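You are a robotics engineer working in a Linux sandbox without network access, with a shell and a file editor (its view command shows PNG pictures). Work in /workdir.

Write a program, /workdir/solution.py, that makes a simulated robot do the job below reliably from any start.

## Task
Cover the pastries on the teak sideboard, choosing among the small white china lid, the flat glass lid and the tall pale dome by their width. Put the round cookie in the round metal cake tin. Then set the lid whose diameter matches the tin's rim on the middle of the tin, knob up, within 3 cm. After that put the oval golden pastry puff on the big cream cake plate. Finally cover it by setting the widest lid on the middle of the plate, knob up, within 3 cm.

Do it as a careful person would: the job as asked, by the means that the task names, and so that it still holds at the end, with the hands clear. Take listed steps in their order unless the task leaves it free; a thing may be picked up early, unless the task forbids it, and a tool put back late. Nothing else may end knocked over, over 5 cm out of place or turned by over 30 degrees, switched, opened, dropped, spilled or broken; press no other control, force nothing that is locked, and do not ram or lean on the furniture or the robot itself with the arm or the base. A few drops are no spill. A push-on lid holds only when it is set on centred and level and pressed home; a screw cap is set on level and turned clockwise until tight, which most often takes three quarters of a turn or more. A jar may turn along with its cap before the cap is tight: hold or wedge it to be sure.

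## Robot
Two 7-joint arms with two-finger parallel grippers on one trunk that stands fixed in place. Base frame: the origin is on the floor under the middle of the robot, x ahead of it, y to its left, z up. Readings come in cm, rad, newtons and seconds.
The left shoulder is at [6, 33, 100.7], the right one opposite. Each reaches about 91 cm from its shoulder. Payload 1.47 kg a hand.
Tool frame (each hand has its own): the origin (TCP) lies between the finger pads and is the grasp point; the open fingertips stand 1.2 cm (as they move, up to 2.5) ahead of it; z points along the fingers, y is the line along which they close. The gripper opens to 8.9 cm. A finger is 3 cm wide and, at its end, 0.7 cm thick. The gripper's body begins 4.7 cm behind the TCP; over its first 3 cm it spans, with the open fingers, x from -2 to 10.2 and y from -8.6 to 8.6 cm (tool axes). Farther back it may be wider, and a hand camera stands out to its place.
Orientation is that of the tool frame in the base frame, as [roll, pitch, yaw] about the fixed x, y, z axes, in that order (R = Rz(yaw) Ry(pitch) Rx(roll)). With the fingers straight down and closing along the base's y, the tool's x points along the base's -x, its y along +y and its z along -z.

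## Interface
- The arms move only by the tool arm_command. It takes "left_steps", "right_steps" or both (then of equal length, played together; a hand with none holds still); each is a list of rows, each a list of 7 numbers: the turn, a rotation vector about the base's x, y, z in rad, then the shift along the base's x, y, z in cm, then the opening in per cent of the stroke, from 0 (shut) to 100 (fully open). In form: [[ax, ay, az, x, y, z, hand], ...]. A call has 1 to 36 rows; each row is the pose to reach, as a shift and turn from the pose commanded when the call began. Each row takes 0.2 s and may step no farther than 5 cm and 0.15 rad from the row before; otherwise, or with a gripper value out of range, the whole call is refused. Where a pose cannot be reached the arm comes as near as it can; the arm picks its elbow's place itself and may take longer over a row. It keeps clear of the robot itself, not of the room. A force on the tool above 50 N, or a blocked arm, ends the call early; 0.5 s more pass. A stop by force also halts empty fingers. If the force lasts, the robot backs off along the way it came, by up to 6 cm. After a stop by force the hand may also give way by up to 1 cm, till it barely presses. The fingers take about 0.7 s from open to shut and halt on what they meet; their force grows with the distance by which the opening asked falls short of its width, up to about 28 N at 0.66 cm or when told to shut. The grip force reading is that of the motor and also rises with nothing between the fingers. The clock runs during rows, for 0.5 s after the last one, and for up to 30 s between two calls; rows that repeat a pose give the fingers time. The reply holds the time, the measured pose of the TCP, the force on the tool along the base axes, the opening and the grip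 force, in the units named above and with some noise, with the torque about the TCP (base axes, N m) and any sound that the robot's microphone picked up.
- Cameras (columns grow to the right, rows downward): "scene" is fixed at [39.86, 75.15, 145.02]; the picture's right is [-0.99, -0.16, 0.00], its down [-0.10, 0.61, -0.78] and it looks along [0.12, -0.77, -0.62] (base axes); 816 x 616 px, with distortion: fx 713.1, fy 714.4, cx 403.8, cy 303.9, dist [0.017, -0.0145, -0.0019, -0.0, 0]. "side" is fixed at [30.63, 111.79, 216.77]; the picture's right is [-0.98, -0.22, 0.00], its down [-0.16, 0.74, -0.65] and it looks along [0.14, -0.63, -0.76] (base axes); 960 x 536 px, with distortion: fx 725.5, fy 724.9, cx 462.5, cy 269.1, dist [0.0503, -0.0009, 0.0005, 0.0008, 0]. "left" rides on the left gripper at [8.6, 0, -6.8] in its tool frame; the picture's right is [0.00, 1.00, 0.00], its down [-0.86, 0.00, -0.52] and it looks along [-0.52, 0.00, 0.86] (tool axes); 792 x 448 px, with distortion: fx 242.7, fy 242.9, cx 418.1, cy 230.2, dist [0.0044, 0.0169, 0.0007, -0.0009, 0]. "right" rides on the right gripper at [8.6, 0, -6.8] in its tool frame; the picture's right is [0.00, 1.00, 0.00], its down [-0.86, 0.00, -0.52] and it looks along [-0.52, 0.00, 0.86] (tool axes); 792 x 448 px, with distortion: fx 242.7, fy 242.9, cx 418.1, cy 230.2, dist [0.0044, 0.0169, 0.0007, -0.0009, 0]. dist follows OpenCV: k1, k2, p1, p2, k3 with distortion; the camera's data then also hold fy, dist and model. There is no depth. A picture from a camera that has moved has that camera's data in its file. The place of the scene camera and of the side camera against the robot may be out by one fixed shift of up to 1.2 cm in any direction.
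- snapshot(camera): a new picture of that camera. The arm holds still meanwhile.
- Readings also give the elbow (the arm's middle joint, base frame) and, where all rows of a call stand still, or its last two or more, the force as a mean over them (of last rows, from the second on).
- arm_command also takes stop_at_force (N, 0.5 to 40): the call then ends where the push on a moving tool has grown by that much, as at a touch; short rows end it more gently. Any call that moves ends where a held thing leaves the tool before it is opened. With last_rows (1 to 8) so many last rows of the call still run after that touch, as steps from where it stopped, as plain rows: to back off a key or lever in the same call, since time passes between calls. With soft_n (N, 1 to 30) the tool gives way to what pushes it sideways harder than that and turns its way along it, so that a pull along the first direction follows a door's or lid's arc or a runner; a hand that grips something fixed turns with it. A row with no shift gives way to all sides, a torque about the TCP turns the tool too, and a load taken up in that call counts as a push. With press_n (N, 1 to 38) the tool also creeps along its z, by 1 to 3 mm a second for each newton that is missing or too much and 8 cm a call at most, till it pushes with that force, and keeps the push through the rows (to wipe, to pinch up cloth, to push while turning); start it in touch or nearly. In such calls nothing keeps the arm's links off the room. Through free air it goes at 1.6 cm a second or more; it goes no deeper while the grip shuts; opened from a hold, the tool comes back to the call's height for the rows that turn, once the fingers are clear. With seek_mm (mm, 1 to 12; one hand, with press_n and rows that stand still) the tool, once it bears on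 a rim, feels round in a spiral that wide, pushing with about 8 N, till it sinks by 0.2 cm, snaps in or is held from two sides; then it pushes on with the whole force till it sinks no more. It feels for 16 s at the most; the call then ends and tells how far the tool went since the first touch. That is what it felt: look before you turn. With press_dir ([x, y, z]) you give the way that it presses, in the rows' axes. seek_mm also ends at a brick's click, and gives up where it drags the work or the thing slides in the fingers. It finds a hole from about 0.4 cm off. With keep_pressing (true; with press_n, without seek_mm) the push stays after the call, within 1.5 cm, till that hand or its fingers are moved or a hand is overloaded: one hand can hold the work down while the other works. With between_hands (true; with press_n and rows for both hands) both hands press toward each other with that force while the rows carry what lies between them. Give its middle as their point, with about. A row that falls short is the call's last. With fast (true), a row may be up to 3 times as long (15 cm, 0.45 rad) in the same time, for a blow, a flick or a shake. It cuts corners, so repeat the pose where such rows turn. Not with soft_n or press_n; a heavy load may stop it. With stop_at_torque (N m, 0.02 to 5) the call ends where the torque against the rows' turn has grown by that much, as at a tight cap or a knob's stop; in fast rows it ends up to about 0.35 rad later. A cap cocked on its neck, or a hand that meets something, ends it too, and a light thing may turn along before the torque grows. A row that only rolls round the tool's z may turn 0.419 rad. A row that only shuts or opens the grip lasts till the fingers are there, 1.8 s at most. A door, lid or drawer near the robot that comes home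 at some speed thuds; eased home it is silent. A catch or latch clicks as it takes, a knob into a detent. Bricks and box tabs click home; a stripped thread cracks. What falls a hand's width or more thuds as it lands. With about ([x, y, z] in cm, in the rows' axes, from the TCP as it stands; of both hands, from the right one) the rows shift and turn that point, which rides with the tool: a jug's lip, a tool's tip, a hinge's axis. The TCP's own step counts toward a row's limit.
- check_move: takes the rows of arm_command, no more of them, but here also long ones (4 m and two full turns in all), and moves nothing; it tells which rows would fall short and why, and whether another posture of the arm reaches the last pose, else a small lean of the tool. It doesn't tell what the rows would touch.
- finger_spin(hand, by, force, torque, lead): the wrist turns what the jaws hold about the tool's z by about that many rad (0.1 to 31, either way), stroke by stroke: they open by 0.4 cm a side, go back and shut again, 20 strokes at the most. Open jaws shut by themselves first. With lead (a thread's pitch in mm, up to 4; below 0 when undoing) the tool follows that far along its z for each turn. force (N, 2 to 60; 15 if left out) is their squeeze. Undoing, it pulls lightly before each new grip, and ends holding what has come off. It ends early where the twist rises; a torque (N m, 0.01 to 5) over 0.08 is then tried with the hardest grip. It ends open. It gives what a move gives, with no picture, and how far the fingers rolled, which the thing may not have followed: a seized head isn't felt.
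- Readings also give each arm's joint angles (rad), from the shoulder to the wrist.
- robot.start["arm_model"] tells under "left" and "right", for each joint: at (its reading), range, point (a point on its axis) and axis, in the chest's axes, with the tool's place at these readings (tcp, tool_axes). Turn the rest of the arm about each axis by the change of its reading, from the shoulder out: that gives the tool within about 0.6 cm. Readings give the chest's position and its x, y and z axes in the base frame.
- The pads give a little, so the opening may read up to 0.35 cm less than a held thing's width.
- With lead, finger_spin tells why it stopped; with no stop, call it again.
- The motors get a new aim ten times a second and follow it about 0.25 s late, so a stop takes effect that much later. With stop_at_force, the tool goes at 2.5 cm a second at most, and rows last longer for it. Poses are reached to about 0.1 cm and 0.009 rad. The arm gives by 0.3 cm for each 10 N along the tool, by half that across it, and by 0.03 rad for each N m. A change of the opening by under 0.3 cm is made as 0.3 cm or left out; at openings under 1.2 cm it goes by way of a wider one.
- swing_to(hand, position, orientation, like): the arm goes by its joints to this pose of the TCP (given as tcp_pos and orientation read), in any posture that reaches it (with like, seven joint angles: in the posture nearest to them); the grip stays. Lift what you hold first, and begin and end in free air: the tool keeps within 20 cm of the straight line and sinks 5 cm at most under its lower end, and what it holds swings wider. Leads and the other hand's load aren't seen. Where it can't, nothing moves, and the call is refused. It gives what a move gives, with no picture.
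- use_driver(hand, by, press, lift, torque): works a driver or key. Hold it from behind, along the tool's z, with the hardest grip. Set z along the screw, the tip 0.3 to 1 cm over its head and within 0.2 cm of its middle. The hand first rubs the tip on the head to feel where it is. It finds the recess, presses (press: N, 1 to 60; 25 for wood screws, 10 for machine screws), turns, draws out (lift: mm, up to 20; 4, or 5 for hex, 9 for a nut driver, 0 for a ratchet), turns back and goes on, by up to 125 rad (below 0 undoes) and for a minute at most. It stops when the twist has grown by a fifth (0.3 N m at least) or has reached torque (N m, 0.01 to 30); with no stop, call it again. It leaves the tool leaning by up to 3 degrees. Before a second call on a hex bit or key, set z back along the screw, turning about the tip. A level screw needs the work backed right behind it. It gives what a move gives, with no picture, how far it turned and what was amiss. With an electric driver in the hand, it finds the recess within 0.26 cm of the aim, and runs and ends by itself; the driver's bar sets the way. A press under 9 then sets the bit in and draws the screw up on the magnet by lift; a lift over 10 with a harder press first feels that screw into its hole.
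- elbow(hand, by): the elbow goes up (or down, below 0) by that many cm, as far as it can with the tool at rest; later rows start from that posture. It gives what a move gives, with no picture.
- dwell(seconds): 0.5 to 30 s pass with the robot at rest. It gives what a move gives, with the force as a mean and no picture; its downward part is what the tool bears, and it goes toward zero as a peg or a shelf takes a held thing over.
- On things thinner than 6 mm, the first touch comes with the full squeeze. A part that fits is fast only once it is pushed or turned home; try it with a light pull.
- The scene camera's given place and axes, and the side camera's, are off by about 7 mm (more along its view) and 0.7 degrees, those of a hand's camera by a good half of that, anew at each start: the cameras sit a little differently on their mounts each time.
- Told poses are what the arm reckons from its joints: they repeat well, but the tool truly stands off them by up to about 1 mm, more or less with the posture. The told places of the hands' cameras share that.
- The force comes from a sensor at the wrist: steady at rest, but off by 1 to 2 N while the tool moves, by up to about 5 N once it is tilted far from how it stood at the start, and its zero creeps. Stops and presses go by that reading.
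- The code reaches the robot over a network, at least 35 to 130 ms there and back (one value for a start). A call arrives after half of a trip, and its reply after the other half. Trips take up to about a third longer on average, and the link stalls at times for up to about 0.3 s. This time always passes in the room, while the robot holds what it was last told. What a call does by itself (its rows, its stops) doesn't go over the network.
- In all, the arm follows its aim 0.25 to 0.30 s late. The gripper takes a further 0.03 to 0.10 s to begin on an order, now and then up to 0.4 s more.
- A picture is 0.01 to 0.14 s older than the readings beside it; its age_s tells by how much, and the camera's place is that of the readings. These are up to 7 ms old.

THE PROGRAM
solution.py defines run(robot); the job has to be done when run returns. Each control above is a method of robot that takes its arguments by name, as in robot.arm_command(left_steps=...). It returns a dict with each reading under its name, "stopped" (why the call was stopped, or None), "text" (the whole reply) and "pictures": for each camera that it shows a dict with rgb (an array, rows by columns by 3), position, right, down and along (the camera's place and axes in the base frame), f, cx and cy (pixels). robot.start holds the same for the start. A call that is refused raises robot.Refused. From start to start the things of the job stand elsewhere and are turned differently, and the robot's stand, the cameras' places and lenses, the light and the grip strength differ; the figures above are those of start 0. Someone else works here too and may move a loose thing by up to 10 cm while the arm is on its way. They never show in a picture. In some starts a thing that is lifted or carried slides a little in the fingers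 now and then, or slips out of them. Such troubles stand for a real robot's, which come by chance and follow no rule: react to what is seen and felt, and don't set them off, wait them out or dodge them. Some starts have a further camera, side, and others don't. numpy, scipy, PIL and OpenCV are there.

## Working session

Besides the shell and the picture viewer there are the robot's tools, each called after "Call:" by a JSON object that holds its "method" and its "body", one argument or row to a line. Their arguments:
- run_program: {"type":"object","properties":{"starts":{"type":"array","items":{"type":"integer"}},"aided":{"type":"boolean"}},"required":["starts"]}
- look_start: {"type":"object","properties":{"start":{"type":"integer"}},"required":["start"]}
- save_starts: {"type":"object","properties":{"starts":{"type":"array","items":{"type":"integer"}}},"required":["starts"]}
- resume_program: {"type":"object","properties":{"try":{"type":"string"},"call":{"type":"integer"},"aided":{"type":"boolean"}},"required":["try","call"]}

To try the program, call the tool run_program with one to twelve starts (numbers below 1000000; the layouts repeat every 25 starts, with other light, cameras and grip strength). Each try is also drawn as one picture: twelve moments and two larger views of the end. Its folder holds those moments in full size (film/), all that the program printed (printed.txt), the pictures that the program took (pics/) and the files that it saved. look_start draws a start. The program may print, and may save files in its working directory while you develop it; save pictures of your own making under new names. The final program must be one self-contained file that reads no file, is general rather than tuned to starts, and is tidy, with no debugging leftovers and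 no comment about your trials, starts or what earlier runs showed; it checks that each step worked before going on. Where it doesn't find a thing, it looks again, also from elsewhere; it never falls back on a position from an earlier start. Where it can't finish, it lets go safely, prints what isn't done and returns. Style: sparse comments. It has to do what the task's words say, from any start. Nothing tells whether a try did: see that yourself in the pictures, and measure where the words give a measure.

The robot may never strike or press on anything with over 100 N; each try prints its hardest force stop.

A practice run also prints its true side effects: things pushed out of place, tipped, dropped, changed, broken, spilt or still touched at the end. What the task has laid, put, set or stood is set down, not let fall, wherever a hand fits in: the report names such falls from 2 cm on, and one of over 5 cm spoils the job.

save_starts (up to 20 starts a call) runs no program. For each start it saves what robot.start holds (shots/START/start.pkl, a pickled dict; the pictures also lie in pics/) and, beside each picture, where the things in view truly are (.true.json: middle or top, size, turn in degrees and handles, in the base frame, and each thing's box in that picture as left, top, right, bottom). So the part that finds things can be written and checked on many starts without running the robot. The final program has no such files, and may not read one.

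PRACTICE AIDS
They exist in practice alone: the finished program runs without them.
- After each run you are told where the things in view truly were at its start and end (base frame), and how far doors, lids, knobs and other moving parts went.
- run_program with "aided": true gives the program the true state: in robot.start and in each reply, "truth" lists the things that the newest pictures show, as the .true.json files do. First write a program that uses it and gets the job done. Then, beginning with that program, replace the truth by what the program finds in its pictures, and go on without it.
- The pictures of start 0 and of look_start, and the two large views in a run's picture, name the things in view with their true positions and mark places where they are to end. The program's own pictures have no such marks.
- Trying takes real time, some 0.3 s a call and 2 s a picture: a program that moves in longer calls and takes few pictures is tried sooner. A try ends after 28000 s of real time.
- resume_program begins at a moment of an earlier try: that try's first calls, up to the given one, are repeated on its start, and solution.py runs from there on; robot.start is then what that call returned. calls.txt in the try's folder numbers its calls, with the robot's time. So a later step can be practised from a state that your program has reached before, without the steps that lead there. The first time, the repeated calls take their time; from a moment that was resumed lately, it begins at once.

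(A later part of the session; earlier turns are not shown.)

```bash
cd /workdir && cat src/d_job.py
```

```text
@dataclass
class Grip:
    hand: str
    thing: Thing
    heading: float
    tilt: float
    roll: float
    shy: float          # from 0 for a deep grip to 1 for the very fingertips
    swing: float        # turn between taking and setting down
    short: float        # how far short of the middle it is set down, to spare reach
    aside: np.ndarray   # shift of the hover pose
    path: list          # shifts and tips by which the thing is drawn out

    def __post_init__(self):
        self.facing = self.heading + np.arctan(np.tan(self.roll) * np.sin(self.tilt))     # of the pads, seen from above
        self.span = self.thing.span(self.facing)

    def pose(self, base, tip=0):
        return tipped(self.level(base, self.heading), base, np.add(self.thing.lean, tip))

    def level(self, base, heading):
        return grip_pose(self.thing, base, self.roll, self.tilt, heading, self.span, self.shy)

    def hover(self):
        return backed_off(self.pose(self.thing.at), 6, 4) + self.aside

    def drawn_out(self):
        return [self.pose(self.thing.at + shift, tip) for shift, tip in self.path]

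    def shaky(self):
        return self.span > 2.2 * self.thing.pinch[1] or abs(self.roll) > 0.15 or self.shy > 0.4


class Job(Sight):
    def __init__(self, robot):
        super().__init__(robot)
        self.mishaps, self.trail, self.shifted = [], [], []
        self.undone = ["cookie into the tin", "matching lid on the tin", "puff onto the plate", "widest lid on the plate"]

    def in_place(self, thing, vessel):
        if thing.lost or vessel.lost:
            return False
        off = thing.at - vessel.seat(thing)
        room = 2.0 if thing.knob else vessel.radius - thing.radius if vessel.height > 3 else 4.0
        return np.hypot(*off[:2]) < room and abs(off[2]) < 1 and np.hypot(*thing.lean) < 0.15

    def arch(self, thing, start, goal):
        """Heights over the straight way, at the SHARES, at which the thing clears what is beneath even if it slides in the fingers."""
        if goal[2] == TOP:
            return 1.2 * SHARES
        solids = self.solids(thing)[len(FURNITURE):] * [1, 1, 1, 1, 1, 1, 1, 0]
        points = np.linspace(start, goal + 0 * start, 41, axis=-2)
        beneath = np.stack([level < thing.radius + 1.5 for level, _ in self.room.gaps(points, solids)], -1)
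        ground = np.where(beneath, solids[:, 2] + solids[:, 5], TOP + 0.8).max(-1)
        steps = maximum_filter1d(ground, 11, mode="nearest") - points[..., 2]
        clearance = (2.6 if thing.knob else 1.6) + thing.radius * np.sin(np.hypot(*thing.lean))
        return np.concatenate([steps[..., ::5], ground[..., -1:] - goal[2]], -1) + clearance

    def way_out(self, thing, goal):
        """Shifts of the thing's base, and how it is tipped there, by which it is drawn out from what hems it in.

        A lid under the blind cannot be lifted far, so its near edge is raised to pass over the plate's rim.
        """
        solids, raised, start = self.solids(thing), 1.05 * UP[:3], thing.at + 2.6 * UP[:3]
        if goal[2] == TOP:
            return [(0 * raised if thing.knob else raised, 0)]

        def under_blind(places):
            return self.room.from_base(places)[..., 0] + thing.radius - FURNITURE[0, 0]

        roofed = thing.height < 3 and under_blind(start) > 0
        fixed = np.arange(len(solids)) < len(FURNITURE)
        bottoms, tops = solids[:, 2] - solids[:, 5], solids[:, 2] + solids[:, 5]
        beside = (tops > start[2] - (0.6 if roofed else 2.4)) & (bottoms < start[2] + thing.height)
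        above = fixed & (bottoms < start[2] + thing.height + 10)
        if thing.flat() or any(level < thing.radius - 1 for level, _ in self.room.gaps(thing.at, solids[beside & ~fixed])):
            return [(raised, 0), (start - thing.at, 0)]

        def places(trials):
            return start + bundle(trials[..., ::2], trials[..., 1::2], 0)

        def cost(trials):
            stops = np.concatenate([places(0 * trials[:, :2]), places(trials), np.tile(goal, (len(trials), 1, 1))], 1)
            points = np.linspace(stops[:, 1:], stops[:, :-1], 10, endpoint=False, axis=2)
            gaps = np.stack([level for level, _ in self.room.gaps(points, solids)], -1) - thing.radius
            close = np.maximum(0, 2.5 - gaps) ** 2 + 10 * np.maximum(0, 0.5 - gaps)
            tight = close[:, :2][..., beside].reshape(len(trials), 20, -1)
            cramped = (np.maximum(0, [[6], [14]] - (gaps[:, :2, 0][..., above] + thing.radius)) * [[0.6], [0.25]]) ** 2
            brink = np.maximum(0, thing.radius + 5 - self.room.from_base(stops[:, 1:3])[..., 0]) ** 2
            return ((tight.max(1) + tight.mean(1)).sum(1) + 3 * close[:, 1, 0][:, above].sum(1) + cramped.sum((1, 2))
                    + close[:, 2][..., above].max(1).sum(1) + 0.4 * self.arch(thing, stops[:, 2], goal).mean(1)
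                    + 0.5 * brink.sum(1) + 0.15 * np.linalg.norm(np.diff(stops[:, :3], axis=1), axis=-1).sum(1))

        stops = places(search(cost, [-5, -5, -18, -18], [5, 5, 18, 18], usual=0, size=256, rounds=6)[0])
        tips = roofed * np.clip(0.22 - 0.04 * under_blind(stops), 0, 0.3)
        shifts = stops - thing.at + np.outer(thing.radius * np.sin(tips), UP[:3])
        return [(raised, 0), *zip(shifts, np.outer(tips, self.room.turn[:2, 1])), (shifts[-1], 0)]

    def way_over(self, grip, pose, start, goal):
        """From a pose that holds the thing at `start`: the poses along its arch, on the goal, and drawn back."""
        toward = (self.arms[grip.hand].points[0] - goal) * [1, 1, 0]
        down = grip.level(goal + np.multiply.outer(grip.short, toward / np.linalg.norm(toward)), grip.heading + grip.swing)
        way = [pose + share * (down - pose) + rise * UP for share, rise in zip(SHARES, self.arch(grip.thing, start, goal))]
        return [*way, down, backed_off(down, 5, 5)]

    def plan_grip(self, hand, thing, goal, path, size):
        """The best way for this hand to take the thing and to set it down, with its cost."""
        solids = np.r_[self.solids(thing), self.parked(other(hand))]
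        easy, here = self.bearing(hand, thing.at), self.pose(hand)
        tilts, roll, liking = ((0, 1.35), 0, 0.8) if thing.knob else ((-0.65, 1.0), 0.25, 0)
        if thing.flat():
            tilts, roll = (-0.5, 0.5), 0

        def grips(trials):
            return Grip(hand, thing, *trials.T[:6], bundle(*trials.T[6:], 0, 0, 0, 0), path)

        def cost(trials):
            grip = grips(trials)
            keys = [grip.hover(), grip.pose(thing.at), *grip.drawn_out()]
            keys += self.way_over(grip, keys[-1], thing.at + path[-1][0], goal)
            length, width = thing.pinch[:2]
            slant = (length ** 2 - width ** 2) * np.sin(2 * (grip.facing - thing.yaw)) * 2 / grip.span ** 2
            by_corners = (thing.flat() and goal[2] > TOP) * ramp(np.abs(grip.tilt), 0.11, 0.19)
            unease = ((8 if thing.knob else 20 if roll else 150) * (grip.tilt - liking) ** 2 + 30 * by_corners + 300 * grip.roll ** 2
                      + np.abs(grip.swing) + 6 * grip.short ** 2 + 0.15 * (grip.aside ** 2).sum(-1) + np.abs(grip.heading - here[5])
                      + 100 * slant ** 2 + 8 * (grip.span - 2 * width) + 20 * grip.shy + 8 * self.screened(thing, eye_of(keys[0])))
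            return self.strain(hand, np.stack(keys, 1), thing.opening(grip.facing), solids, True, thing.margin) + unease

        best, value = search(cost, [easy - 3, tilts[0], -roll, 0, -1.7, 0, -5, -5],
                             [easy + 3, tilts[1], roll, bool(thing.knob), 1.7, thing.leeway(), 5, 5],
                             [easy if thing.knob else np.nan, np.nan, np.nan, 0, self.bearing(hand, goal) - easy, 0, 0, 0], size, rounds=6)
        return grips(best), value

    def choose_grip(self, thing, goal):
        """Plan for the hand at work; search harder, and for the other hand, while no good plan is found."""
        plans, path = [], self.way_out(thing, goal)
        for hand, size, good in ((self.hand, 96, 25), (other(self.hand), 96, 40), (self.hand, 400, 60), (other(self.hand), 400, 0)):
            grip, value = self.plan_grip(hand, thing, goal, path, size)
            plans.append((value + 12 * (hand != self.hand) + 20 * self.mishaps.count((hand, thing)), value, grip))
            rank, value, grip = min(plans, key=lambda plan: plan[0])
            if rank < good:
                break
        return grip, value

    def clearing(self, thing):
        """The most open spot nearby to which the thing could slide; for a flat one, where a hand can stand upright."""
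        solids, shares = self.solids(thing), np.linspace(0, 1, 8)[:, None]
        standing = (solids[:, 2] - solids[:, 5] < thing.at[2] + thing.height) & (solids[:, 2] + solids[:, 5] > thing.at[2] + 0.5)

        def crowding(trials):
            places = thing.at + shares * bundle(*trials.T[:2], 0)[:, None]
            gaps = np.stack([level for level, _ in self.room.gaps(places, solids)], -1)
            scrape = np.maximum(0, np.minimum(gaps[:, 0], thing.radius + 1) - gaps.min(1))[:, standing]
            brink = np.maximum(0, thing.radius + 3.5 - self.room.from_base(places[:, -1])[:, 0])
            cost = (np.maximum(0, thing.radius + 8 - gaps[:, -1]) ** 2).sum(1) + 100 * (scrape.sum(1) + brink)
            if thing.flat():
                upright = grip_pose(thing, places[:, -1], 0, 0.1, trials[:, 2], thing.span(0), 0)[:, None]
                cost += 2 * np.min([self.strain(hand, upright, thing.opening(0), solids, lead_in=True) for hand in HANDS], 0, initial=40)
            return cost + np.linalg.norm(trials[:, :2], axis=1)

        return np.append(thing.at[:2] + search(crowding, [-12, -12, -2.5], [12, 12, 2.5], size=192)[0][:2], TOP)

    def draw_out(self, thing, goal):
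        """Slide a low thing that the fingers cannot get round toward the goal, with shut fingertips on its top."""
        solids, shift = self.solids(thing), (goal - thing.at) * [1, 1, 0]
        ahead = shift / np.linalg.norm(shift)
        half = thing.span(np.arctan2(ahead[1], ahead[0]) + np.pi / 2) / 2
        leads, push = ((0.6 * thing.radius, 0.88 * thing.radius), 9) if thing.knob else ((0, 0.45 * half), 3)

        def poses(trials):
            tilt, heading, lead, share = trials.T
            spot = thing.at + np.outer(lead, ahead) + [0, 0, thing.height]
            touch = backed_off(bundle(*spot.T, 0, tilt, heading), fingertip(0), 0)
            touch[:, :3] += 1.5 * np.sign(tilt)[:, None] * tool_axes(touch)[..., 0]
            end = touch + np.outer(share, np.r_[shift, 0, 0, 0])
            return np.stack([backed_off(touch, 6, 2), backed_off(touch, 1.5, 1.5), touch + 1.3 * UP, touch, end, backed_off(end, 4, 4)], 1)

        def cost(hand, trials):
            return (self.strain(hand, poses(trials), 0, np.r_[solids, self.parked(other(hand))], True)
                    + 40 * (1 - trials[:, 3]) + 6 * (trials[:, 2] - leads[0]) + 15 * (hand != self.hand))

        plans = {hand: search(lambda trials: cost(hand, trials), [-0.9, -3.6, leads[0], 0.3], [1.25, 3.6, leads[1], 1], rounds=6)
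                 for hand in HANDS}
        hand = min(HANDS, key=lambda hand: plans[hand][1])
        if plans[hand][1] > 1.5 * HOPELESS:
            raise Stuck(f"the {thing.name} is out of reach")
        hover, *descent, touch, end, _ = poses(plans[hand][0][None])[0]
        self.take_up(hand)
        self.asked[hand] = 0
        self.travel(hand, hover)
        if self.move(hand, [*descent, touch - UP], stride=0.4, stop_at_force=3) and self.pose(hand)[2] < touch[2] + 1.5:
            self.move(hand, self.pose(hand) + end - touch, stride=0.6, press_n=push, press_dir=[0, 0, -1])
            thing.at = thing.at + (end - touch)[:3]
        self.move(hand, [backed_off(self.pose(hand), 1, 1.5), backed_off(self.pose(hand), 4, 4)])

    def approach(self, grip):
        """Bring the open fingers round the thing, looking at each stage; False if anything there has moved."""
        hand, thing = grip.hand, grip.thing
        place, yaw = thing.at, thing.yaw
        self.take_up(hand)
        self.asked[hand] = float(thing.opening(grip.facing))
        self.travel(hand, grip.hover())
        views = self.views()
        self.look_again(thing, views[0])

        def undisturbed(leeway):
            turned = thing.oval and abs(wrap(2 * (thing.yaw - yaw))) > 0.45
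            return not thing.lost and not turned and np.linalg.norm(thing.at - place) < leeway

        if self.check_others(thing, views) > 1 or not undisturbed(1.2):
            return False
        clear = not self.move(hand, backed_off(grip.pose(thing.at), 2, 1), stop_at_force=8)
        self.look_again(thing, self.view(hand))
        if clear and undisturbed(1.5):
            place, clear = thing.at, self.settle(grip)
            views = self.views()
            self.check_others(thing, views)
            if self.check(thing, views[:1]) < 0.7 and clear:
                thing.at = place
                return True
        if not clear:
            self.mishaps.append((hand, thing))
            thing.margin = min(thing.margin + 0.3, 0.6)
        self.move(hand, backed_off(self.pose(hand), 4, 4))
        return False

    def settle(self, grip):
        """Lower the fingers round the thing; for a flat one, so far that they rest on the top once they are closed."""
        hand, thing = grip.hand, grip.thing
        pose = grip.pose(thing.at)
        if not thing.flat():
            self.move(hand, [backed_off(pose, 2, 1), pose], stride=0.5, stop_at_force=5)
            return np.linalg.norm((self.pose(hand) - pose)[:3]) < 0.4
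        growth = fingertip(grip.span) - fingertip(self.gap(hand))
        self.move(hand, [backed_off(pose, 2, 1), pose + 0.8 * UP], stride=0.5, stop_at_force=5)
        self.move(hand, pose - 0.7 * UP, stride=0.2, stop_at_force=3)
        touch = self.pose(hand)
        return touch[2] < pose[2] - growth + 0.45 and not self.move(hand, touch + (growth - 0.14) * UP)

    def holds(self, grip):
        return 1.1 * grip.thing.pinch[1] < self.gap(grip.hand) < grip.span + 0.8 and self.squeeze(grip.hand) > 1.6

    def pinch(self, grip):
        """Close on a brittle pastry until it is held with about 10 N.

        Each step aims straight at a firm hold, since jaws that stall at a feeble touch may snap shut.
        """
        hand, thing = grip.hand, grip.thing
        gap = thing.span(grip.facing) + 0.1
        while gap > 1.1 * thing.pinch[1]:
            self.set_gap(hand, gap)
            force = self.squeeze(hand)
            if force > 5.5:
                return
            step = (JAW_STEP + thing.give * gap) * (1 - force / 8)
            if step < JAW_STEP:
                self.set_gap(hand, gap + 0.8)     # a fine step needs a run-up
            gap -= step

    def carry(self, grip, keys, stride):
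        """Take the held thing through the key poses, noting the way, and go on if it only shifts in the fingers."""
        hand, way = grip.hand, between(np.vstack([self.pose(grip.hand), keys]), stride, 0.13)
        while len(way):
            stopped = self.move(hand, way, stride=1.2 * stride)
            passed = self.nearest(hand, way) + 1 if stopped else len(way)
            self.trail, way = [*self.trail, *way[:passed]], way[passed:]
            if self.holds(grip) and self.squeeze(hand) < 3:
                self.set_gap(hand, self.asked[hand] - JAW_STEP)
            if not self.holds(grip):
                raise Stuck(f"the {grip.thing.name} slipped out")
            if stopped and "left the tool" not in stopped:
                raise Stuck(stopped)
        grip.thing.at = self.held_at(grip)

    def lift(self, grip):
        self.held, self.trail = grip, [self.pose(grip.hand)]
        if grip.thing.knob:
            self.set_gap(grip.hand, 0)
        else:
            self.pinch(grip)
        if not self.holds(grip):
            raise Stuck(f"the fingers missed the {grip.thing.name}")
        keys = grip.drawn_out()
        self.carry(grip, keys[:1], 0.5)
        self.carry(grip, keys, 1.5)

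    def cross(self, grip, goal):
        """Carry the held thing to just over the goal, turning as suits best now; gives the height for setting it down."""
        solids, pose, start = self.solids(grip.thing), self.pose(grip.hand), self.held_at(grip)
        turned = pose[5] - grip.heading

        def cost(trials):
            grip.swing, grip.short = trials.T
            keys = np.stack(self.way_over(grip, pose, start, goal), 1)
            return self.strain(grip.hand, keys, grip.span + 1, solids) + np.abs(grip.swing - turned) + 6 * grip.short ** 2

        (grip.swing, grip.short), value = search(cost, [turned - 1.7, 0], [turned + 1.7, grip.thing.leeway()], size=32)
        if value > HOPELESS:
            raise Stuck(f"the place for the {grip.thing.name} is out of reach")
        *way, down, _ = self.way_over(grip, pose, start, goal)
        if grip.thing.flat() and abs(grip.tilt) > 0.15:     # held by the pads' corners, it is not kept waiting high up
            way.append(np.minimum(way[-1], down + 2.4 * UP))
        self.carry(grip, way, 3)
        return down[2]

    def deliver(self, grip, vessel):
        for _ in range(4):
            level = self.cross(grip, vessel.seat(grip.thing))
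            if self.check(vessel, self.views()) < 0.8 and self.lower(grip, level):
                return
        vessel.lost = True
        raise Stuck(f"the {grip.thing.name} does not come to rest on the {vessel.name}")

    def lower(self, grip, level):
        """Go down until the held thing is borne; False if that is not felt with the hand at about this level.

        With a flat thing the hand stops just short, since fingertips that land tighten their grip.
        """
        hand, flat, (force, creep) = grip.hand, grip.thing.flat(), (4.5, 0.2) if grip.thing.knob else (2, 0.07)
        for height, stride, push in ((1.8, 0.5, force + 2.5), (0.45, 2.5 * creep, force + 0.5), (0.25 if flat else -1, creep, force)):
            pose = self.pose(hand)
            touched = self.move(hand, pose + (level + height - pose[2]) * UP, stride=stride, stop_at_force=push)
            if not self.holds(grip):
                return True
        return (touched or flat) and self.pose(hand)[2] < level + 1.6

    def release(self):
        grip, self.held = self.held, None
        hand, thing = grip.hand, grip.thing
        thing.yaw += self.pose(hand)[5] - grip.heading
        thing.at, thing.lean, thing.lost, thing.fell = self.held_at(grip), (0, 0), True, not self.holds(grip)
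        self.set_gap(hand, max(self.gap(hand), 2 * thing.pinch[1]) + (2.0 if thing.knob else 1.0))
        pose = self.pose(hand)
        self.move(hand, [backed_off(pose, 2, 1), backed_off(pose, 5, 5)])

    def held_at(self, grip):
        pose = self.pose(grip.hand)
        return pose[:3] - grip_pose(grip.thing, np.zeros(3), *pose[3:], grip.span, grip.shy)[:3]

    def put_back(self):
        """After a mishap: take what is still held back along its way, and set it down where it was."""
        grip = self.held
        if self.holds(grip):
            self.move(grip.hand, [*self.trail[:0:-1], self.trail[0] + 1.8 * UP], stride=1.5)
            self.lower(grip, self.trail[0][2])
        self.release()

    def try_once(self, thing, vessel):
        """Carry the thing to the vessel or, if it cannot be held well where it lies, only into the open."""
        goal, direct, solids = vessel.seat(thing), True, self.solids(thing)
        grip, cost = self.choose_grip(thing, goal)
        awkward = (grip.shaky() or thing.flat() and cost > 40) and self.shifted.count(thing) < 2
        if (awkward or cost > HOPELESS) and thing.at[2] < TOP + 1.5:
            spot = self.clearing(thing)
            if np.linalg.norm(spot - thing.at) > 2:
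                shifting, shifting_cost = self.choose_grip(thing, spot)
                if cost > HOPELESS or shifting_cost < cost + 30:
                    goal, direct, grip, cost = spot, False, shifting, shifting_cost
        if cost > HOPELESS:
            if direct or thing.height > 3:
                raise Stuck(f"the {thing.name} is out of reach")
            self.draw_out(thing, goal)
        elif self.approach(grip):
            if np.abs(self.solids(thing) - solids).max() > 1:
                grip.path = self.way_out(thing, goal)
            self.lift(grip)
            if direct:
                self.deliver(grip, vessel)
            else:
                self.lower(grip, self.cross(grip, goal))
                self.shifted.append(thing)
            self.release()

    def bring(self, thing, vessel):
        """Put the thing in or on the vessel, and see that it is there. If it fell there, it is set down anew."""
        for tries_left in range(11, -1, -1):
            for item in (vessel, thing):
                if item.lost and not self.seek(item):
                    raise Stuck(f"the {item.name} is nowhere to be seen")
            if self.in_place(thing, vessel) and not (thing.fell and tries_left > 3):
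                return
            if not tries_left:
                raise Stuck(f"the {thing.name} could not be brought to the {vessel.name}")
            try:
                self.try_once(thing, vessel)
            except Stuck as trouble:
                print(f"Trying again: {trouble}")
                self.mishaps.append((self.hand, thing))
                if self.held:
                    self.put_back()
                else:
                    self.seek(thing)
            views = self.views()
            thing.lost = not self.find(thing, views)
            if not thing.lost:
                self.check(thing, views[:1])     # the hand's camera is the nearest, and has the last word
            self.check_others(thing, views)

    def do(self):
        self.survey()
        cookie, puff, tin, plate, *lids = self.things
        lids = [lid for lid in lids if lid.width]
        if len(lids) < 2 or not tin.width:
            raise Stuck("the tin and the lids could not be measured")
        fitting, widest = min(lids, key=lambda lid: abs(lid.width - tin.width)), max(lids, key=lambda lid: lid.width)
        if fitting is widest or abs(fitting.width - tin.width) > 2:
            raise Stuck("no lid of the tin's width is to be seen")
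        steps = [(cookie, tin), (fitting, tin), (puff, plate), (widest, plate)]
        for thing, vessel in steps:
            self.bring(thing, vessel)
            self.undone.pop(0)
        self.undone = ["the last check of both lids"]
        self.watch(self.room.to_base(MIDDLE), 38)
        views = self.views()
        for lid, vessel in steps[1::2]:
            lid.lost = not self.find(lid, views)
            self.bring(lid, vessel)


def run(robot):
    job = Job(robot)
    try:
        job.do()
    except (Stuck, robot.Refused) as trouble:
        if job.held:
            job.put_back()
        print(f"Stopped: {trouble}. Not done: {'; '.join(job.undone)}.")
```

```bash
cd /workdir && cat src/c_sight.py
```

```text
class Sight(Body):
    """Finds the room and the things in it."""

    def __init__(self, robot):
        super().__init__(robot)
        self.cameras = [camera for camera in robot.start["pictures"] if camera not in HANDS]
        self.gains = {camera: white_balance(picture) for camera, picture in robot.start["pictures"].items()}
        self.errors = {camera: np.zeros(3) for camera in self.gains}
        self.trust, self.held = dict.fromkeys(HANDS, 0.4), None

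    def view(self, camera, picture=None):
        view = View(picture or self.robot.snapshot(camera=camera)["pictures"][camera], self.gains[camera])
        if camera in HANDS:
            if self.trust[camera] < 0.85 and not self.held:
                self.align_with_fingers(camera, view)
            view.eye += tool_axes(self.pose(camera)) @ self.errors[camera]
        else:
            view.eye += self.errors[camera]
        for hand in HANDS:
            middles, radii = self.bulk(hand)
            view.blank(middles, radii + (0.1 if hand == camera else 1))
        return view

    def align_with_fingers(self, hand, view):
        """Learn how a hand's camera sits on its mount from where it sees the fingers."""
        pose, gap, layer = self.pose(hand), self.gap(hand), view.layer("black")
        finger = across(FINGER, 0.075, 5) + [0, gap / 2, fingertip(gap)]
        points = np.r_[finger, finger * [1, -1, 1]]

        def cost(errors):
            return 0.02 * (errors ** 2).sum(1) - view.match(layer, (points - errors[:, None, None]) @ tool_axes(pose).T + pose[:3])

        error, value = search(cost, [-1.3] * 3, [1.3] * 3, size=192, rounds=7)
        if -value > self.trust[hand]:
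            self.errors[hand], self.trust[hand] = error, -value

    def align_with_things(self, camera, view):
        """Learn the error of a fixed camera from the things that a hand's camera has placed."""
        layers = {thing: view.layer(thing.colour) for thing in self.things if thing.at is not None}

        def cost(errors, slack):
            shifts = np.c_[errors, np.zeros((len(errors), 4))]
            return -sum(view.likeness(layer, thing, thing.state() - shifts, slack) for thing, layer in layers.items())

        rough, _ = search(lambda errors: cost(errors, 0.9), [-3.5] * 3, [3.5] * 3)
        self.errors[camera], _ = search(lambda errors: cost(errors, 0), rough - 1.5, rough + 1.5, size=64, rounds=5)
        view.eye += self.errors[camera]

    def find_room(self, views):
        """Match the furniture's edges; a trial gives the sideboard's middle, and its heading in degrees."""
        layers = [(view, view.layer(kind), edges) for view in views for kind, edges in LANDMARKS.items()]

        def cost(trials, spread, count):
            turns = Rotation.from_euler("z", -trials[:, 2:], degrees=True).as_matrix()[:, None]
            middles = bundle(trials[:, 0], trials[:, 1], TOP)[:, None, None]
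            return -sum(len(edges) * view.match(layer, (across(edges, spread, count) - MIDDLE) @ turns + middles)
                        for view, layer, edges in layers)

        def refined(trial, spread):
            reach = spread * np.array([6, 9, 7])
            return search(lambda trials: cost(trials, spread, 10), trial - reach, trial + reach, trial)

        if self.room:
            rough = [np.array([*self.room.to_base(MIDDLE)[:2], np.degrees(self.room.heading)])]
        else:
            grid = np.mgrid[35:90:3.0, -55:56:5, -66:67:4].reshape(3, -1).T
            rough = peaks(grid, cost(grid, 2.5, 4), 10, [7, 7, 7])
        best, _ = min((refined(trial, 1) for trial in rough), key=lambda fit: fit[1])
        best, _ = refined(best, 0.3)
        heading = np.radians(best[2])
        self.room = Room(*best[:2] - Rotation.from_euler("z", heading).apply(MIDDLE)[:2], heading)

    def resting(self, thing, trials):
        """The states in which the thing comes to rest at these places: level, or leaning on another thing.

        The heights and leans of the trials are corrections, which count only where it may lie askew.
        """
        rests, radius = np.zeros((len(trials), 7)), thing.radius
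        for under in self.things:
            if (thing.pinch and not under.lost and under not in (thing, self.held and self.held.thing)
                    and under.radius > max(4, 0.8 * radius) and (thing.at is None or under.at[2] < thing.at[2] + 0.5)):
                x, y = (under.at[:2] - trials[:, :2]).T
                away, rise = np.hypot(x, y) + 1e-6, under.seat(thing)[2] - TOP
                hollow = thing.height > 3
                pivot = (away ** 2 + radius ** 2 - under.radius ** 2) / (2 * away) if hollow else away - under.radius
                slope = np.where(pivot < 0, 0, np.minimum(rise / (radius + np.abs(pivot)), 0.8))
                height, angle = np.where(pivot < 0, rise, radius * slope), np.arcsin(slope)
                higher = (pivot < (0.9 * radius if thing.knob else 0)) & (height > rests[:, 2])
                rests[higher] = bundle(0, 0, height, 0, angle * y / away, -angle * x / away, 0)[higher]
        states = trials + rests + [0, 0, TOP, 0, 0, 0, 0]
        level = (np.hypot(rests[:, 4], rests[:, 5]) == 0) & (not thing.tumbled())
        states[level] -= trials[level] * [0, 0, 1, 0, 1, 1, 0]
        states[:, 2] = np.maximum(states[:, 2], TOP + radius * np.sin(np.hypot(states[:, 4], states[:, 5])))
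        return states

    def guesses(self, thing):
        """Trials spread over the sideboard, or round the thing's last place."""
        yaws = np.arange(4 if thing.oval else 1) * np.pi / 4
        depth, along, yaw = (part.ravel() for part in np.meshgrid(np.arange(2, 46), np.arange(88), yaws))
        trials = np.c_[self.room.to_base(bundle(depth, along, 0)), bundle(yaw, 0, 0, 1)]
        return trials if thing.lost else trials[np.linalg.norm(trials[:, :2] - thing.at[:2], axis=1) < 12]

    def fit(self, thing, views, measure=False):
        """The state in which the thing is seen best, how well, and how well it is seen at its last place."""
        alike = [thing.colour] if thing.colour == "golden" or thing.tumbled() else ["grey", "pale"]
        rivals = [item for item in self.things if item is not thing and not item.lost and not item.floor
                  and (item.colour in alike or self.held and item is self.held.thing)]
        layers = [view.layer(thing.colour, rivals) for view in views]

        def cost(trials, slack=0):
            states = self.resting(thing, trials)
            seen = np.array([view.likeness(layer, thing, states, slack) for view, layer in zip(views, layers)])
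            walls = self.room.gaps(states[:, :3] + [0, 0, thing.height], self.room.furniture[:2])
            buried = sum((upright < 0) * np.maximum(0, thing.radius - 2.5 - level) for level, upright in walls)
            return ((trials * [0, 0, 0.1, 0, 1, 1, 0]) ** 2).sum(1) + 0.1 * buried - (seen * np.abs(seen)).sum(0)

        def refined(trial):
            leaning = self.resting(thing, trial[None] + [0, 0, 0, 0, 0.01, 0, 0])[0, 4:6].any()
            reach = np.array([1.5, 1.5, 2 * leaning, 0.5 * thing.oval, 0.2 * leaning, 0.2 * leaning, 0.08 * measure])
            return search(cost, trial - reach, trial + reach, trial, size=8 * np.count_nonzero(reach) ** 2 + 16, rounds=6)

        fits, before, doubt = [], 0, np.array([0.35, 0.35, 0, 0, 0, 0, 0])
        if thing.at is not None:
            last = thing.state() * [1, 1, 0, 1, 0, 0, 1]
            last[4:6] = 0 if thing.lost else thing.lean - self.resting(thing, last[None])[0, 4:6]
            fits, before = [refined(last)], search(cost, last - doubt, last + doubt, size=16, rounds=1)[1]
            if thing.lost and thing.tumbled():
                reach = np.array([10, 10, 1, 0, 0.4, 0.4, 0])
                fits.append(refined(search(lambda trials: cost(trials, 0.7), last - reach, last + reach, size=768)[0]))
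        if thing.lost or fits[0][1] > -0.3 * len(views):
            trials = self.guesses(thing)
            if len(trials):
                fits += map(refined, peaks(trials, cost(trials, 0.45 + 0.05 * thing.radius), 4, [2.5, 2.5]))
        best, value = min(fits, key=lambda fit: fit[1])
        return self.resting(thing, best[None])[0], *np.sqrt(np.maximum(0, [-value, -before]))

    def find(self, thing, views, measure=False):
        """Update where the thing lies, and if asked its width; False if it is not seen."""
        state, clearness, _ = self.fit(thing, views, measure)
        if clearness > SEEN:
            thing.settle(state)
            if measure:
                thing.width = 2 * thing.rings[0][1] * state[6]
        return clearness > SEEN

    def screened(self, thing, eyes):
        """Whether a tall thing stands between this one and each eye."""
        rays = np.linspace(eyes, thing.at + [0, 0, thing.height], 40, axis=-2)
        tall = [item.solids()[0] for item in self.things if item is not thing and item.at is not None and item.height > 3]
        return np.any([outside(*gaps).min(-1) < 0.8 for gaps in self.room.gaps(rays, np.reshape(tall, (-1, 8)))], 0)

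    def look_again(self, thing, view):
        thing.lost = not (self.find(thing, [view]) or self.screened(thing, view.eye))

    def check(self, thing, views):
        """Update the place of a thing that may be half hidden, but only if it is seen better elsewhere; gives its shift."""
        (state, clearness, before), place = self.fit(thing, views), thing.at
        least, lead = (0.2, 0.1) if len(views) > 1 and thing.colour == "grey" else (0.45, 0.2)
        if clearness > max(least, before + lead):
            thing.settle(state)
        return np.linalg.norm(thing.at - place)

    def check_others(self, thing, views):
        """Check all other things that lie in the open; gives the largest shift."""
        known, shifts = [item for item in self.things if not item.lost], [0]
        for item in known:
            hidden = any(cover.at[2] + cover.height > item.at[2] + item.height
                         and np.linalg.norm((cover.at - item.at)[:2]) < cover.radius - 2 for cover in known)
            if item is not thing and not hidden:
                shifts.append(self.check(item, views))
        return max(shifts)

    def views(self):
        return [self.view(camera) for camera in (self.hand, *self.cameras)]

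    def seek(self, thing, measure=False):
        """Look for a thing over the whole sideboard, from one place after another."""
        thing.lost = True
        stations = [] if thing.at is None else [np.append(self.room.from_base(thing.at)[:2], TOP)]
        for station in stations + [MIDDLE + shift for shift in ([0, 0, 0], [0, -20, 0], [0, 25, 0], [12, -5, 0])]:
            try:
                self.watch(self.room.to_base(station), 34)
            except Stuck:
                continue
            if self.find(thing, self.views(), measure):
                return True
        return False

    def survey(self):
        """Find the room and the things in the first pictures, then measure them from above."""
        first = {camera: self.view(camera, picture) for camera, picture in self.robot.start["pictures"].items()}
        self.find_room(first.values())
        for thing in reversed(self.things):
            self.find(thing, first.values())
        middle = np.mean([thing.at for thing in self.things if thing.floor and not thing.lost] or [self.room.to_base(MIDDLE)], 0)
        self.hand = min(HANDS, key=lambda hand: np.linalg.norm(middle - self.arms[hand].points[0]))
        self.watch(self.room.to_base(MIDDLE), 38)
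        above = self.view(self.hand)
        missing = [thing for thing in reversed(self.things) if not self.find(thing, [above], measure=True)]
        for camera in self.cameras:
            self.align_with_things(camera, first[camera])
        self.find_room([above, *first.values()])
        for thing in missing:
            self.seek(thing, measure=True)
```

```bash
cd /workdir && cat src/c_motion.py
```

```text
class Body:
    """The robot's readings, and moves that keep clear of the room."""

    def __init__(self, robot):
        self.robot, self.reading = robot, robot.start
        self.arms = {hand: Arm(robot.start, hand) for hand in HANDS}
        self.asked = {hand: min(self.gap(hand), STROKE) for hand in HANDS}
        self.things = known_things()
        self.room, self.hand = None, "left"

    def gap(self, hand):
        return self.reading[hand + "_finger_gap"]

    def squeeze(self, hand):
        return self.reading[hand + "_finger_force"]

    def joints(self, hand):
        return np.array(self.reading[hand + "_joint angles"])

    def bearing(self, hand, point):
        """Direction of a point from the shoulder: the heading at which the wrist is in mid range."""
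        x, y = point[:2] - self.arms[hand].points[0, :2]
        return np.arctan2(y, x)

    def pose(self, hand):
        """The measured pose, its heading counted the way round that the wrist is wound."""
        tcp, (roll, pitch, yaw) = np.array(self.reading[hand + "_tcp_pos"]), self.reading[hand + "_orientation"]
        wound = self.bearing(hand, tcp) + self.arms[hand].side * self.joints(hand)[6]
        return np.array([*tcp, wrap(roll - np.pi), -pitch, wound + wrap(yaw - wound)])

    def bulk(self, hand):
        middles, radii = self.arms[hand].spheres(self.arms[hand].forward(self.joints(hand)[None]), self.gap(hand))
        return middles[0], radii

    def solids(self, but=None):
        parts = [part for thing in self.things if thing.at is not None and thing is not but for part in thing.solids()]
        return np.r_[self.room.furniture, np.reshape(parts, (-1, 8))]

    def parked(self, hand):
        """Solids that stand for an arm when it is parked."""
        x, y, _ = HOMES[hand]
        return np.array([[x, y, 126, 0, 0, 16, 8, 0], [5, 1.1 * y, 118, 0, 0, 24, 14, 0]])

    def send(self, hand, rows, **guard):
        openings = np.full(len(rows), 100 * np.clip(self.asked[hand] / STROKE, 0, 1))
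        self.reading = self.robot.arm_command(**{hand + "_steps": np.c_[rows, openings].tolist()}, **guard)
        return self.reading["stopped"]

    def set_gap(self, hand, gap):
        self.asked[hand] = float(gap)
        self.send(hand, np.zeros((1, 6)))

    def move(self, hand, keys, stride=3.5, **guard):
        """Go through the key poses; gives the reason if the arm stopped early."""
        here = self.pose(hand)
        poses = between(np.vstack([here, keys]), stride, 0.13)
        most = 36 if np.ptp(poses[:, 5]) < 2 else 22     # rows a call, which must turn by less than half a circle
        for part in np.array_split(poses, -(-len(poses) // most)):
            turns = Rotation.from_matrix(tool_axes(part) @ tool_axes(here).T).as_rotvec()
            stopped = self.send(hand, np.c_[turns, part[:, :3] - here[:3]], **guard)
            here = self.pose(hand)
            if stopped:
                return stopped
            if np.abs((here - part[-1]) * [1, 1, 1, 10, 10, 10]).max() > 0.8:
                return "the arm fell short"
        return None

    def nearest(self, hand, way):
        return np.linalg.norm(way - self.pose(hand), axis=1).argmin()

    def go(self, hand, keys):
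        """Move through free air; if the arm is stopped, it goes back a little the way it came."""
        way = np.vstack([self.pose(hand), between(np.vstack([self.pose(hand), keys]), 3.5, 0.13)])
        stopped = self.move(hand, keys)
        if stopped:
            self.move(hand, way[self.nearest(hand, way)::-1][:4])
            raise Stuck(stopped)

    def strain(self, hand, keys, gap, solids, lead_in=False, margin=0):
        """Cost of leading the hand through key poses [path, key, pose]: closeness to solids and lack of reach.

        The shoulder's dead point is avoided too, since the elbow may leave it to either side.
        """
        arm, keys = self.arms[hand], np.concatenate([np.tile(self.pose(hand), (len(keys), 1, 1)), keys], 1)
        skip = between(keys[:, :2], 9, 0.5).shape[1] - 1 if lead_in else 0
        frames, misses = arm.follow(self.joints(hand), between(keys, 9, 0.5))
        middles, radii = arm.spheres([part[:, skip:] for part in frames], np.reshape(gap, (-1, 1)))
        clear = np.stack([(outside(*gaps) - radii.astype(np.float32)).min(-1) for gaps in self.room.gaps(middles, solids)], -1)
        close = np.maximum(0, 3.5 - clear) ** 2
        spare = arm.reach - np.linalg.norm(frames[2][:, skip:, 5] - arm.points[0], axis=-1).max(1)
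        axes = np.moveaxis(frames[3], 2, 0)
        dead = np.sqrt(np.abs(1 - (axes[0] * axes[2]).sum(-1) ** 2) + (axes[1] * axes[3]).sum(-1) ** 2).min(1)
        return (close.max(1).sum(1) + 2 * close.mean(1).sum(1) + 200 * np.maximum(0, margin - clear.min((1, 2)))
                + 600 * np.maximum(0, 0.5 - dead) ** 2 + 10 * np.maximum(0, 1.5 - spare) ** 2
                + 400 * np.maximum(0, misses[:, skip:].max(1) - 0.1) + 3 * misses.max(1))

    def travel(self, hand, goal, but=None):
        """Take the empty hand to a pose by the clearest way with two turning points."""
        here, (middles, radii) = self.pose(hand), self.bulk(other(hand))
        keep = radii > 1.9
        solids = np.r_[self.solids(but), np.c_[middles, 0 * middles[:, :2], radii + 1, radii + 1, 0 * radii][keep][::2]]

        def keys(trials):
            shares = np.array([[1 / 3], [2 / 3]])
            vias = here + shares * (goal - here) + trials.reshape(-1, 2, 6)
            vias[..., 2] = np.maximum(vias[..., 2], TOP + 10)
            return np.concatenate([vias, np.tile(goal, (len(trials), 1, 1))], 1)

        def cost(trials):
            legs = np.diff(keys(trials), axis=1, prepend=np.tile(here, (len(trials), 1, 1)))
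            rows = np.maximum(np.linalg.norm(legs[..., :3], axis=-1) / 3.5, np.linalg.norm(legs[..., 3:], axis=-1) / 0.13)
            return self.strain(hand, keys(trials), self.gap(hand), solids) + 0.3 * rows.sum(1)

        reach = np.tile([14, 14, 12, 0.1, 0.5, 0.6], 2)
        best, value = search(cost, -reach, reach, usual=0, size=64)
        if value > 2 * HOPELESS:
            raise Stuck(f"no clear way for the {hand} hand")
        self.go(hand, keys(best[None])[0])

    def park(self, hand):
        """Draw a hand back beside its shoulder, out of the other's way."""
        home, here = HOMES[hand], self.pose(hand)
        if np.linalg.norm(here[:3] - home) < 12:
            return

        def cost(trials):
            effort = np.linalg.norm(trials[:, :3] - home, axis=1) + 3 * np.abs(trials[:, 3:] - here[3:]).sum(1)
            return self.strain(hand, trials[:, None], self.gap(hand), self.solids(), lead_in=True) + effort

        self.travel(hand, search(cost, [*home - 6, 0, -0.2, -2.8], [*home + 6, 0, 0.5, 2.8], size=48)[0])

    def take_up(self, hand):
        self.park(other(hand))
        self.hand = hand

    def watch(self, point, height):
        """Bring a hand camera to look down on a point from about this height, its picture lying along the sideboard."""
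        def cost(hand, trials):
            tool, solids = tool_axes(trials), np.r_[self.solids(), self.parked(other(hand))]
            ray = point - eye_of(trials)
            aim = (ray * (tool @ [-0.28, 0, 0.96])).sum(1) / np.linalg.norm(ray, axis=1)
            view = 600 * (1 - aim) + 25 * (ray[:, :2] ** 2).sum(1) / height ** 2 + 0.2 * (ray[:, 2] + height) ** 2
            return (self.strain(hand, trials[:, None], self.gap(hand), solids, lead_in=True) + view
                    + 12 * (trials[:, 5] - self.room.heading) ** 2)

        low, high = [*point + [-35, -25, height - 22], 0, 0, -2.5], [*point + [5, 25, height], 0, 0.9, 2.5]
        plans = {hand: search(lambda trials: cost(hand, trials), low, high, size=64, rounds=6) for hand in HANDS}
        hand = min(HANDS, key=lambda hand: plans[hand][1] + 25 * (hand != self.hand))
        self.take_up(hand)
        self.travel(hand, plans[hand][0])


def other(hand):
    return HANDS[hand == "left"]
```

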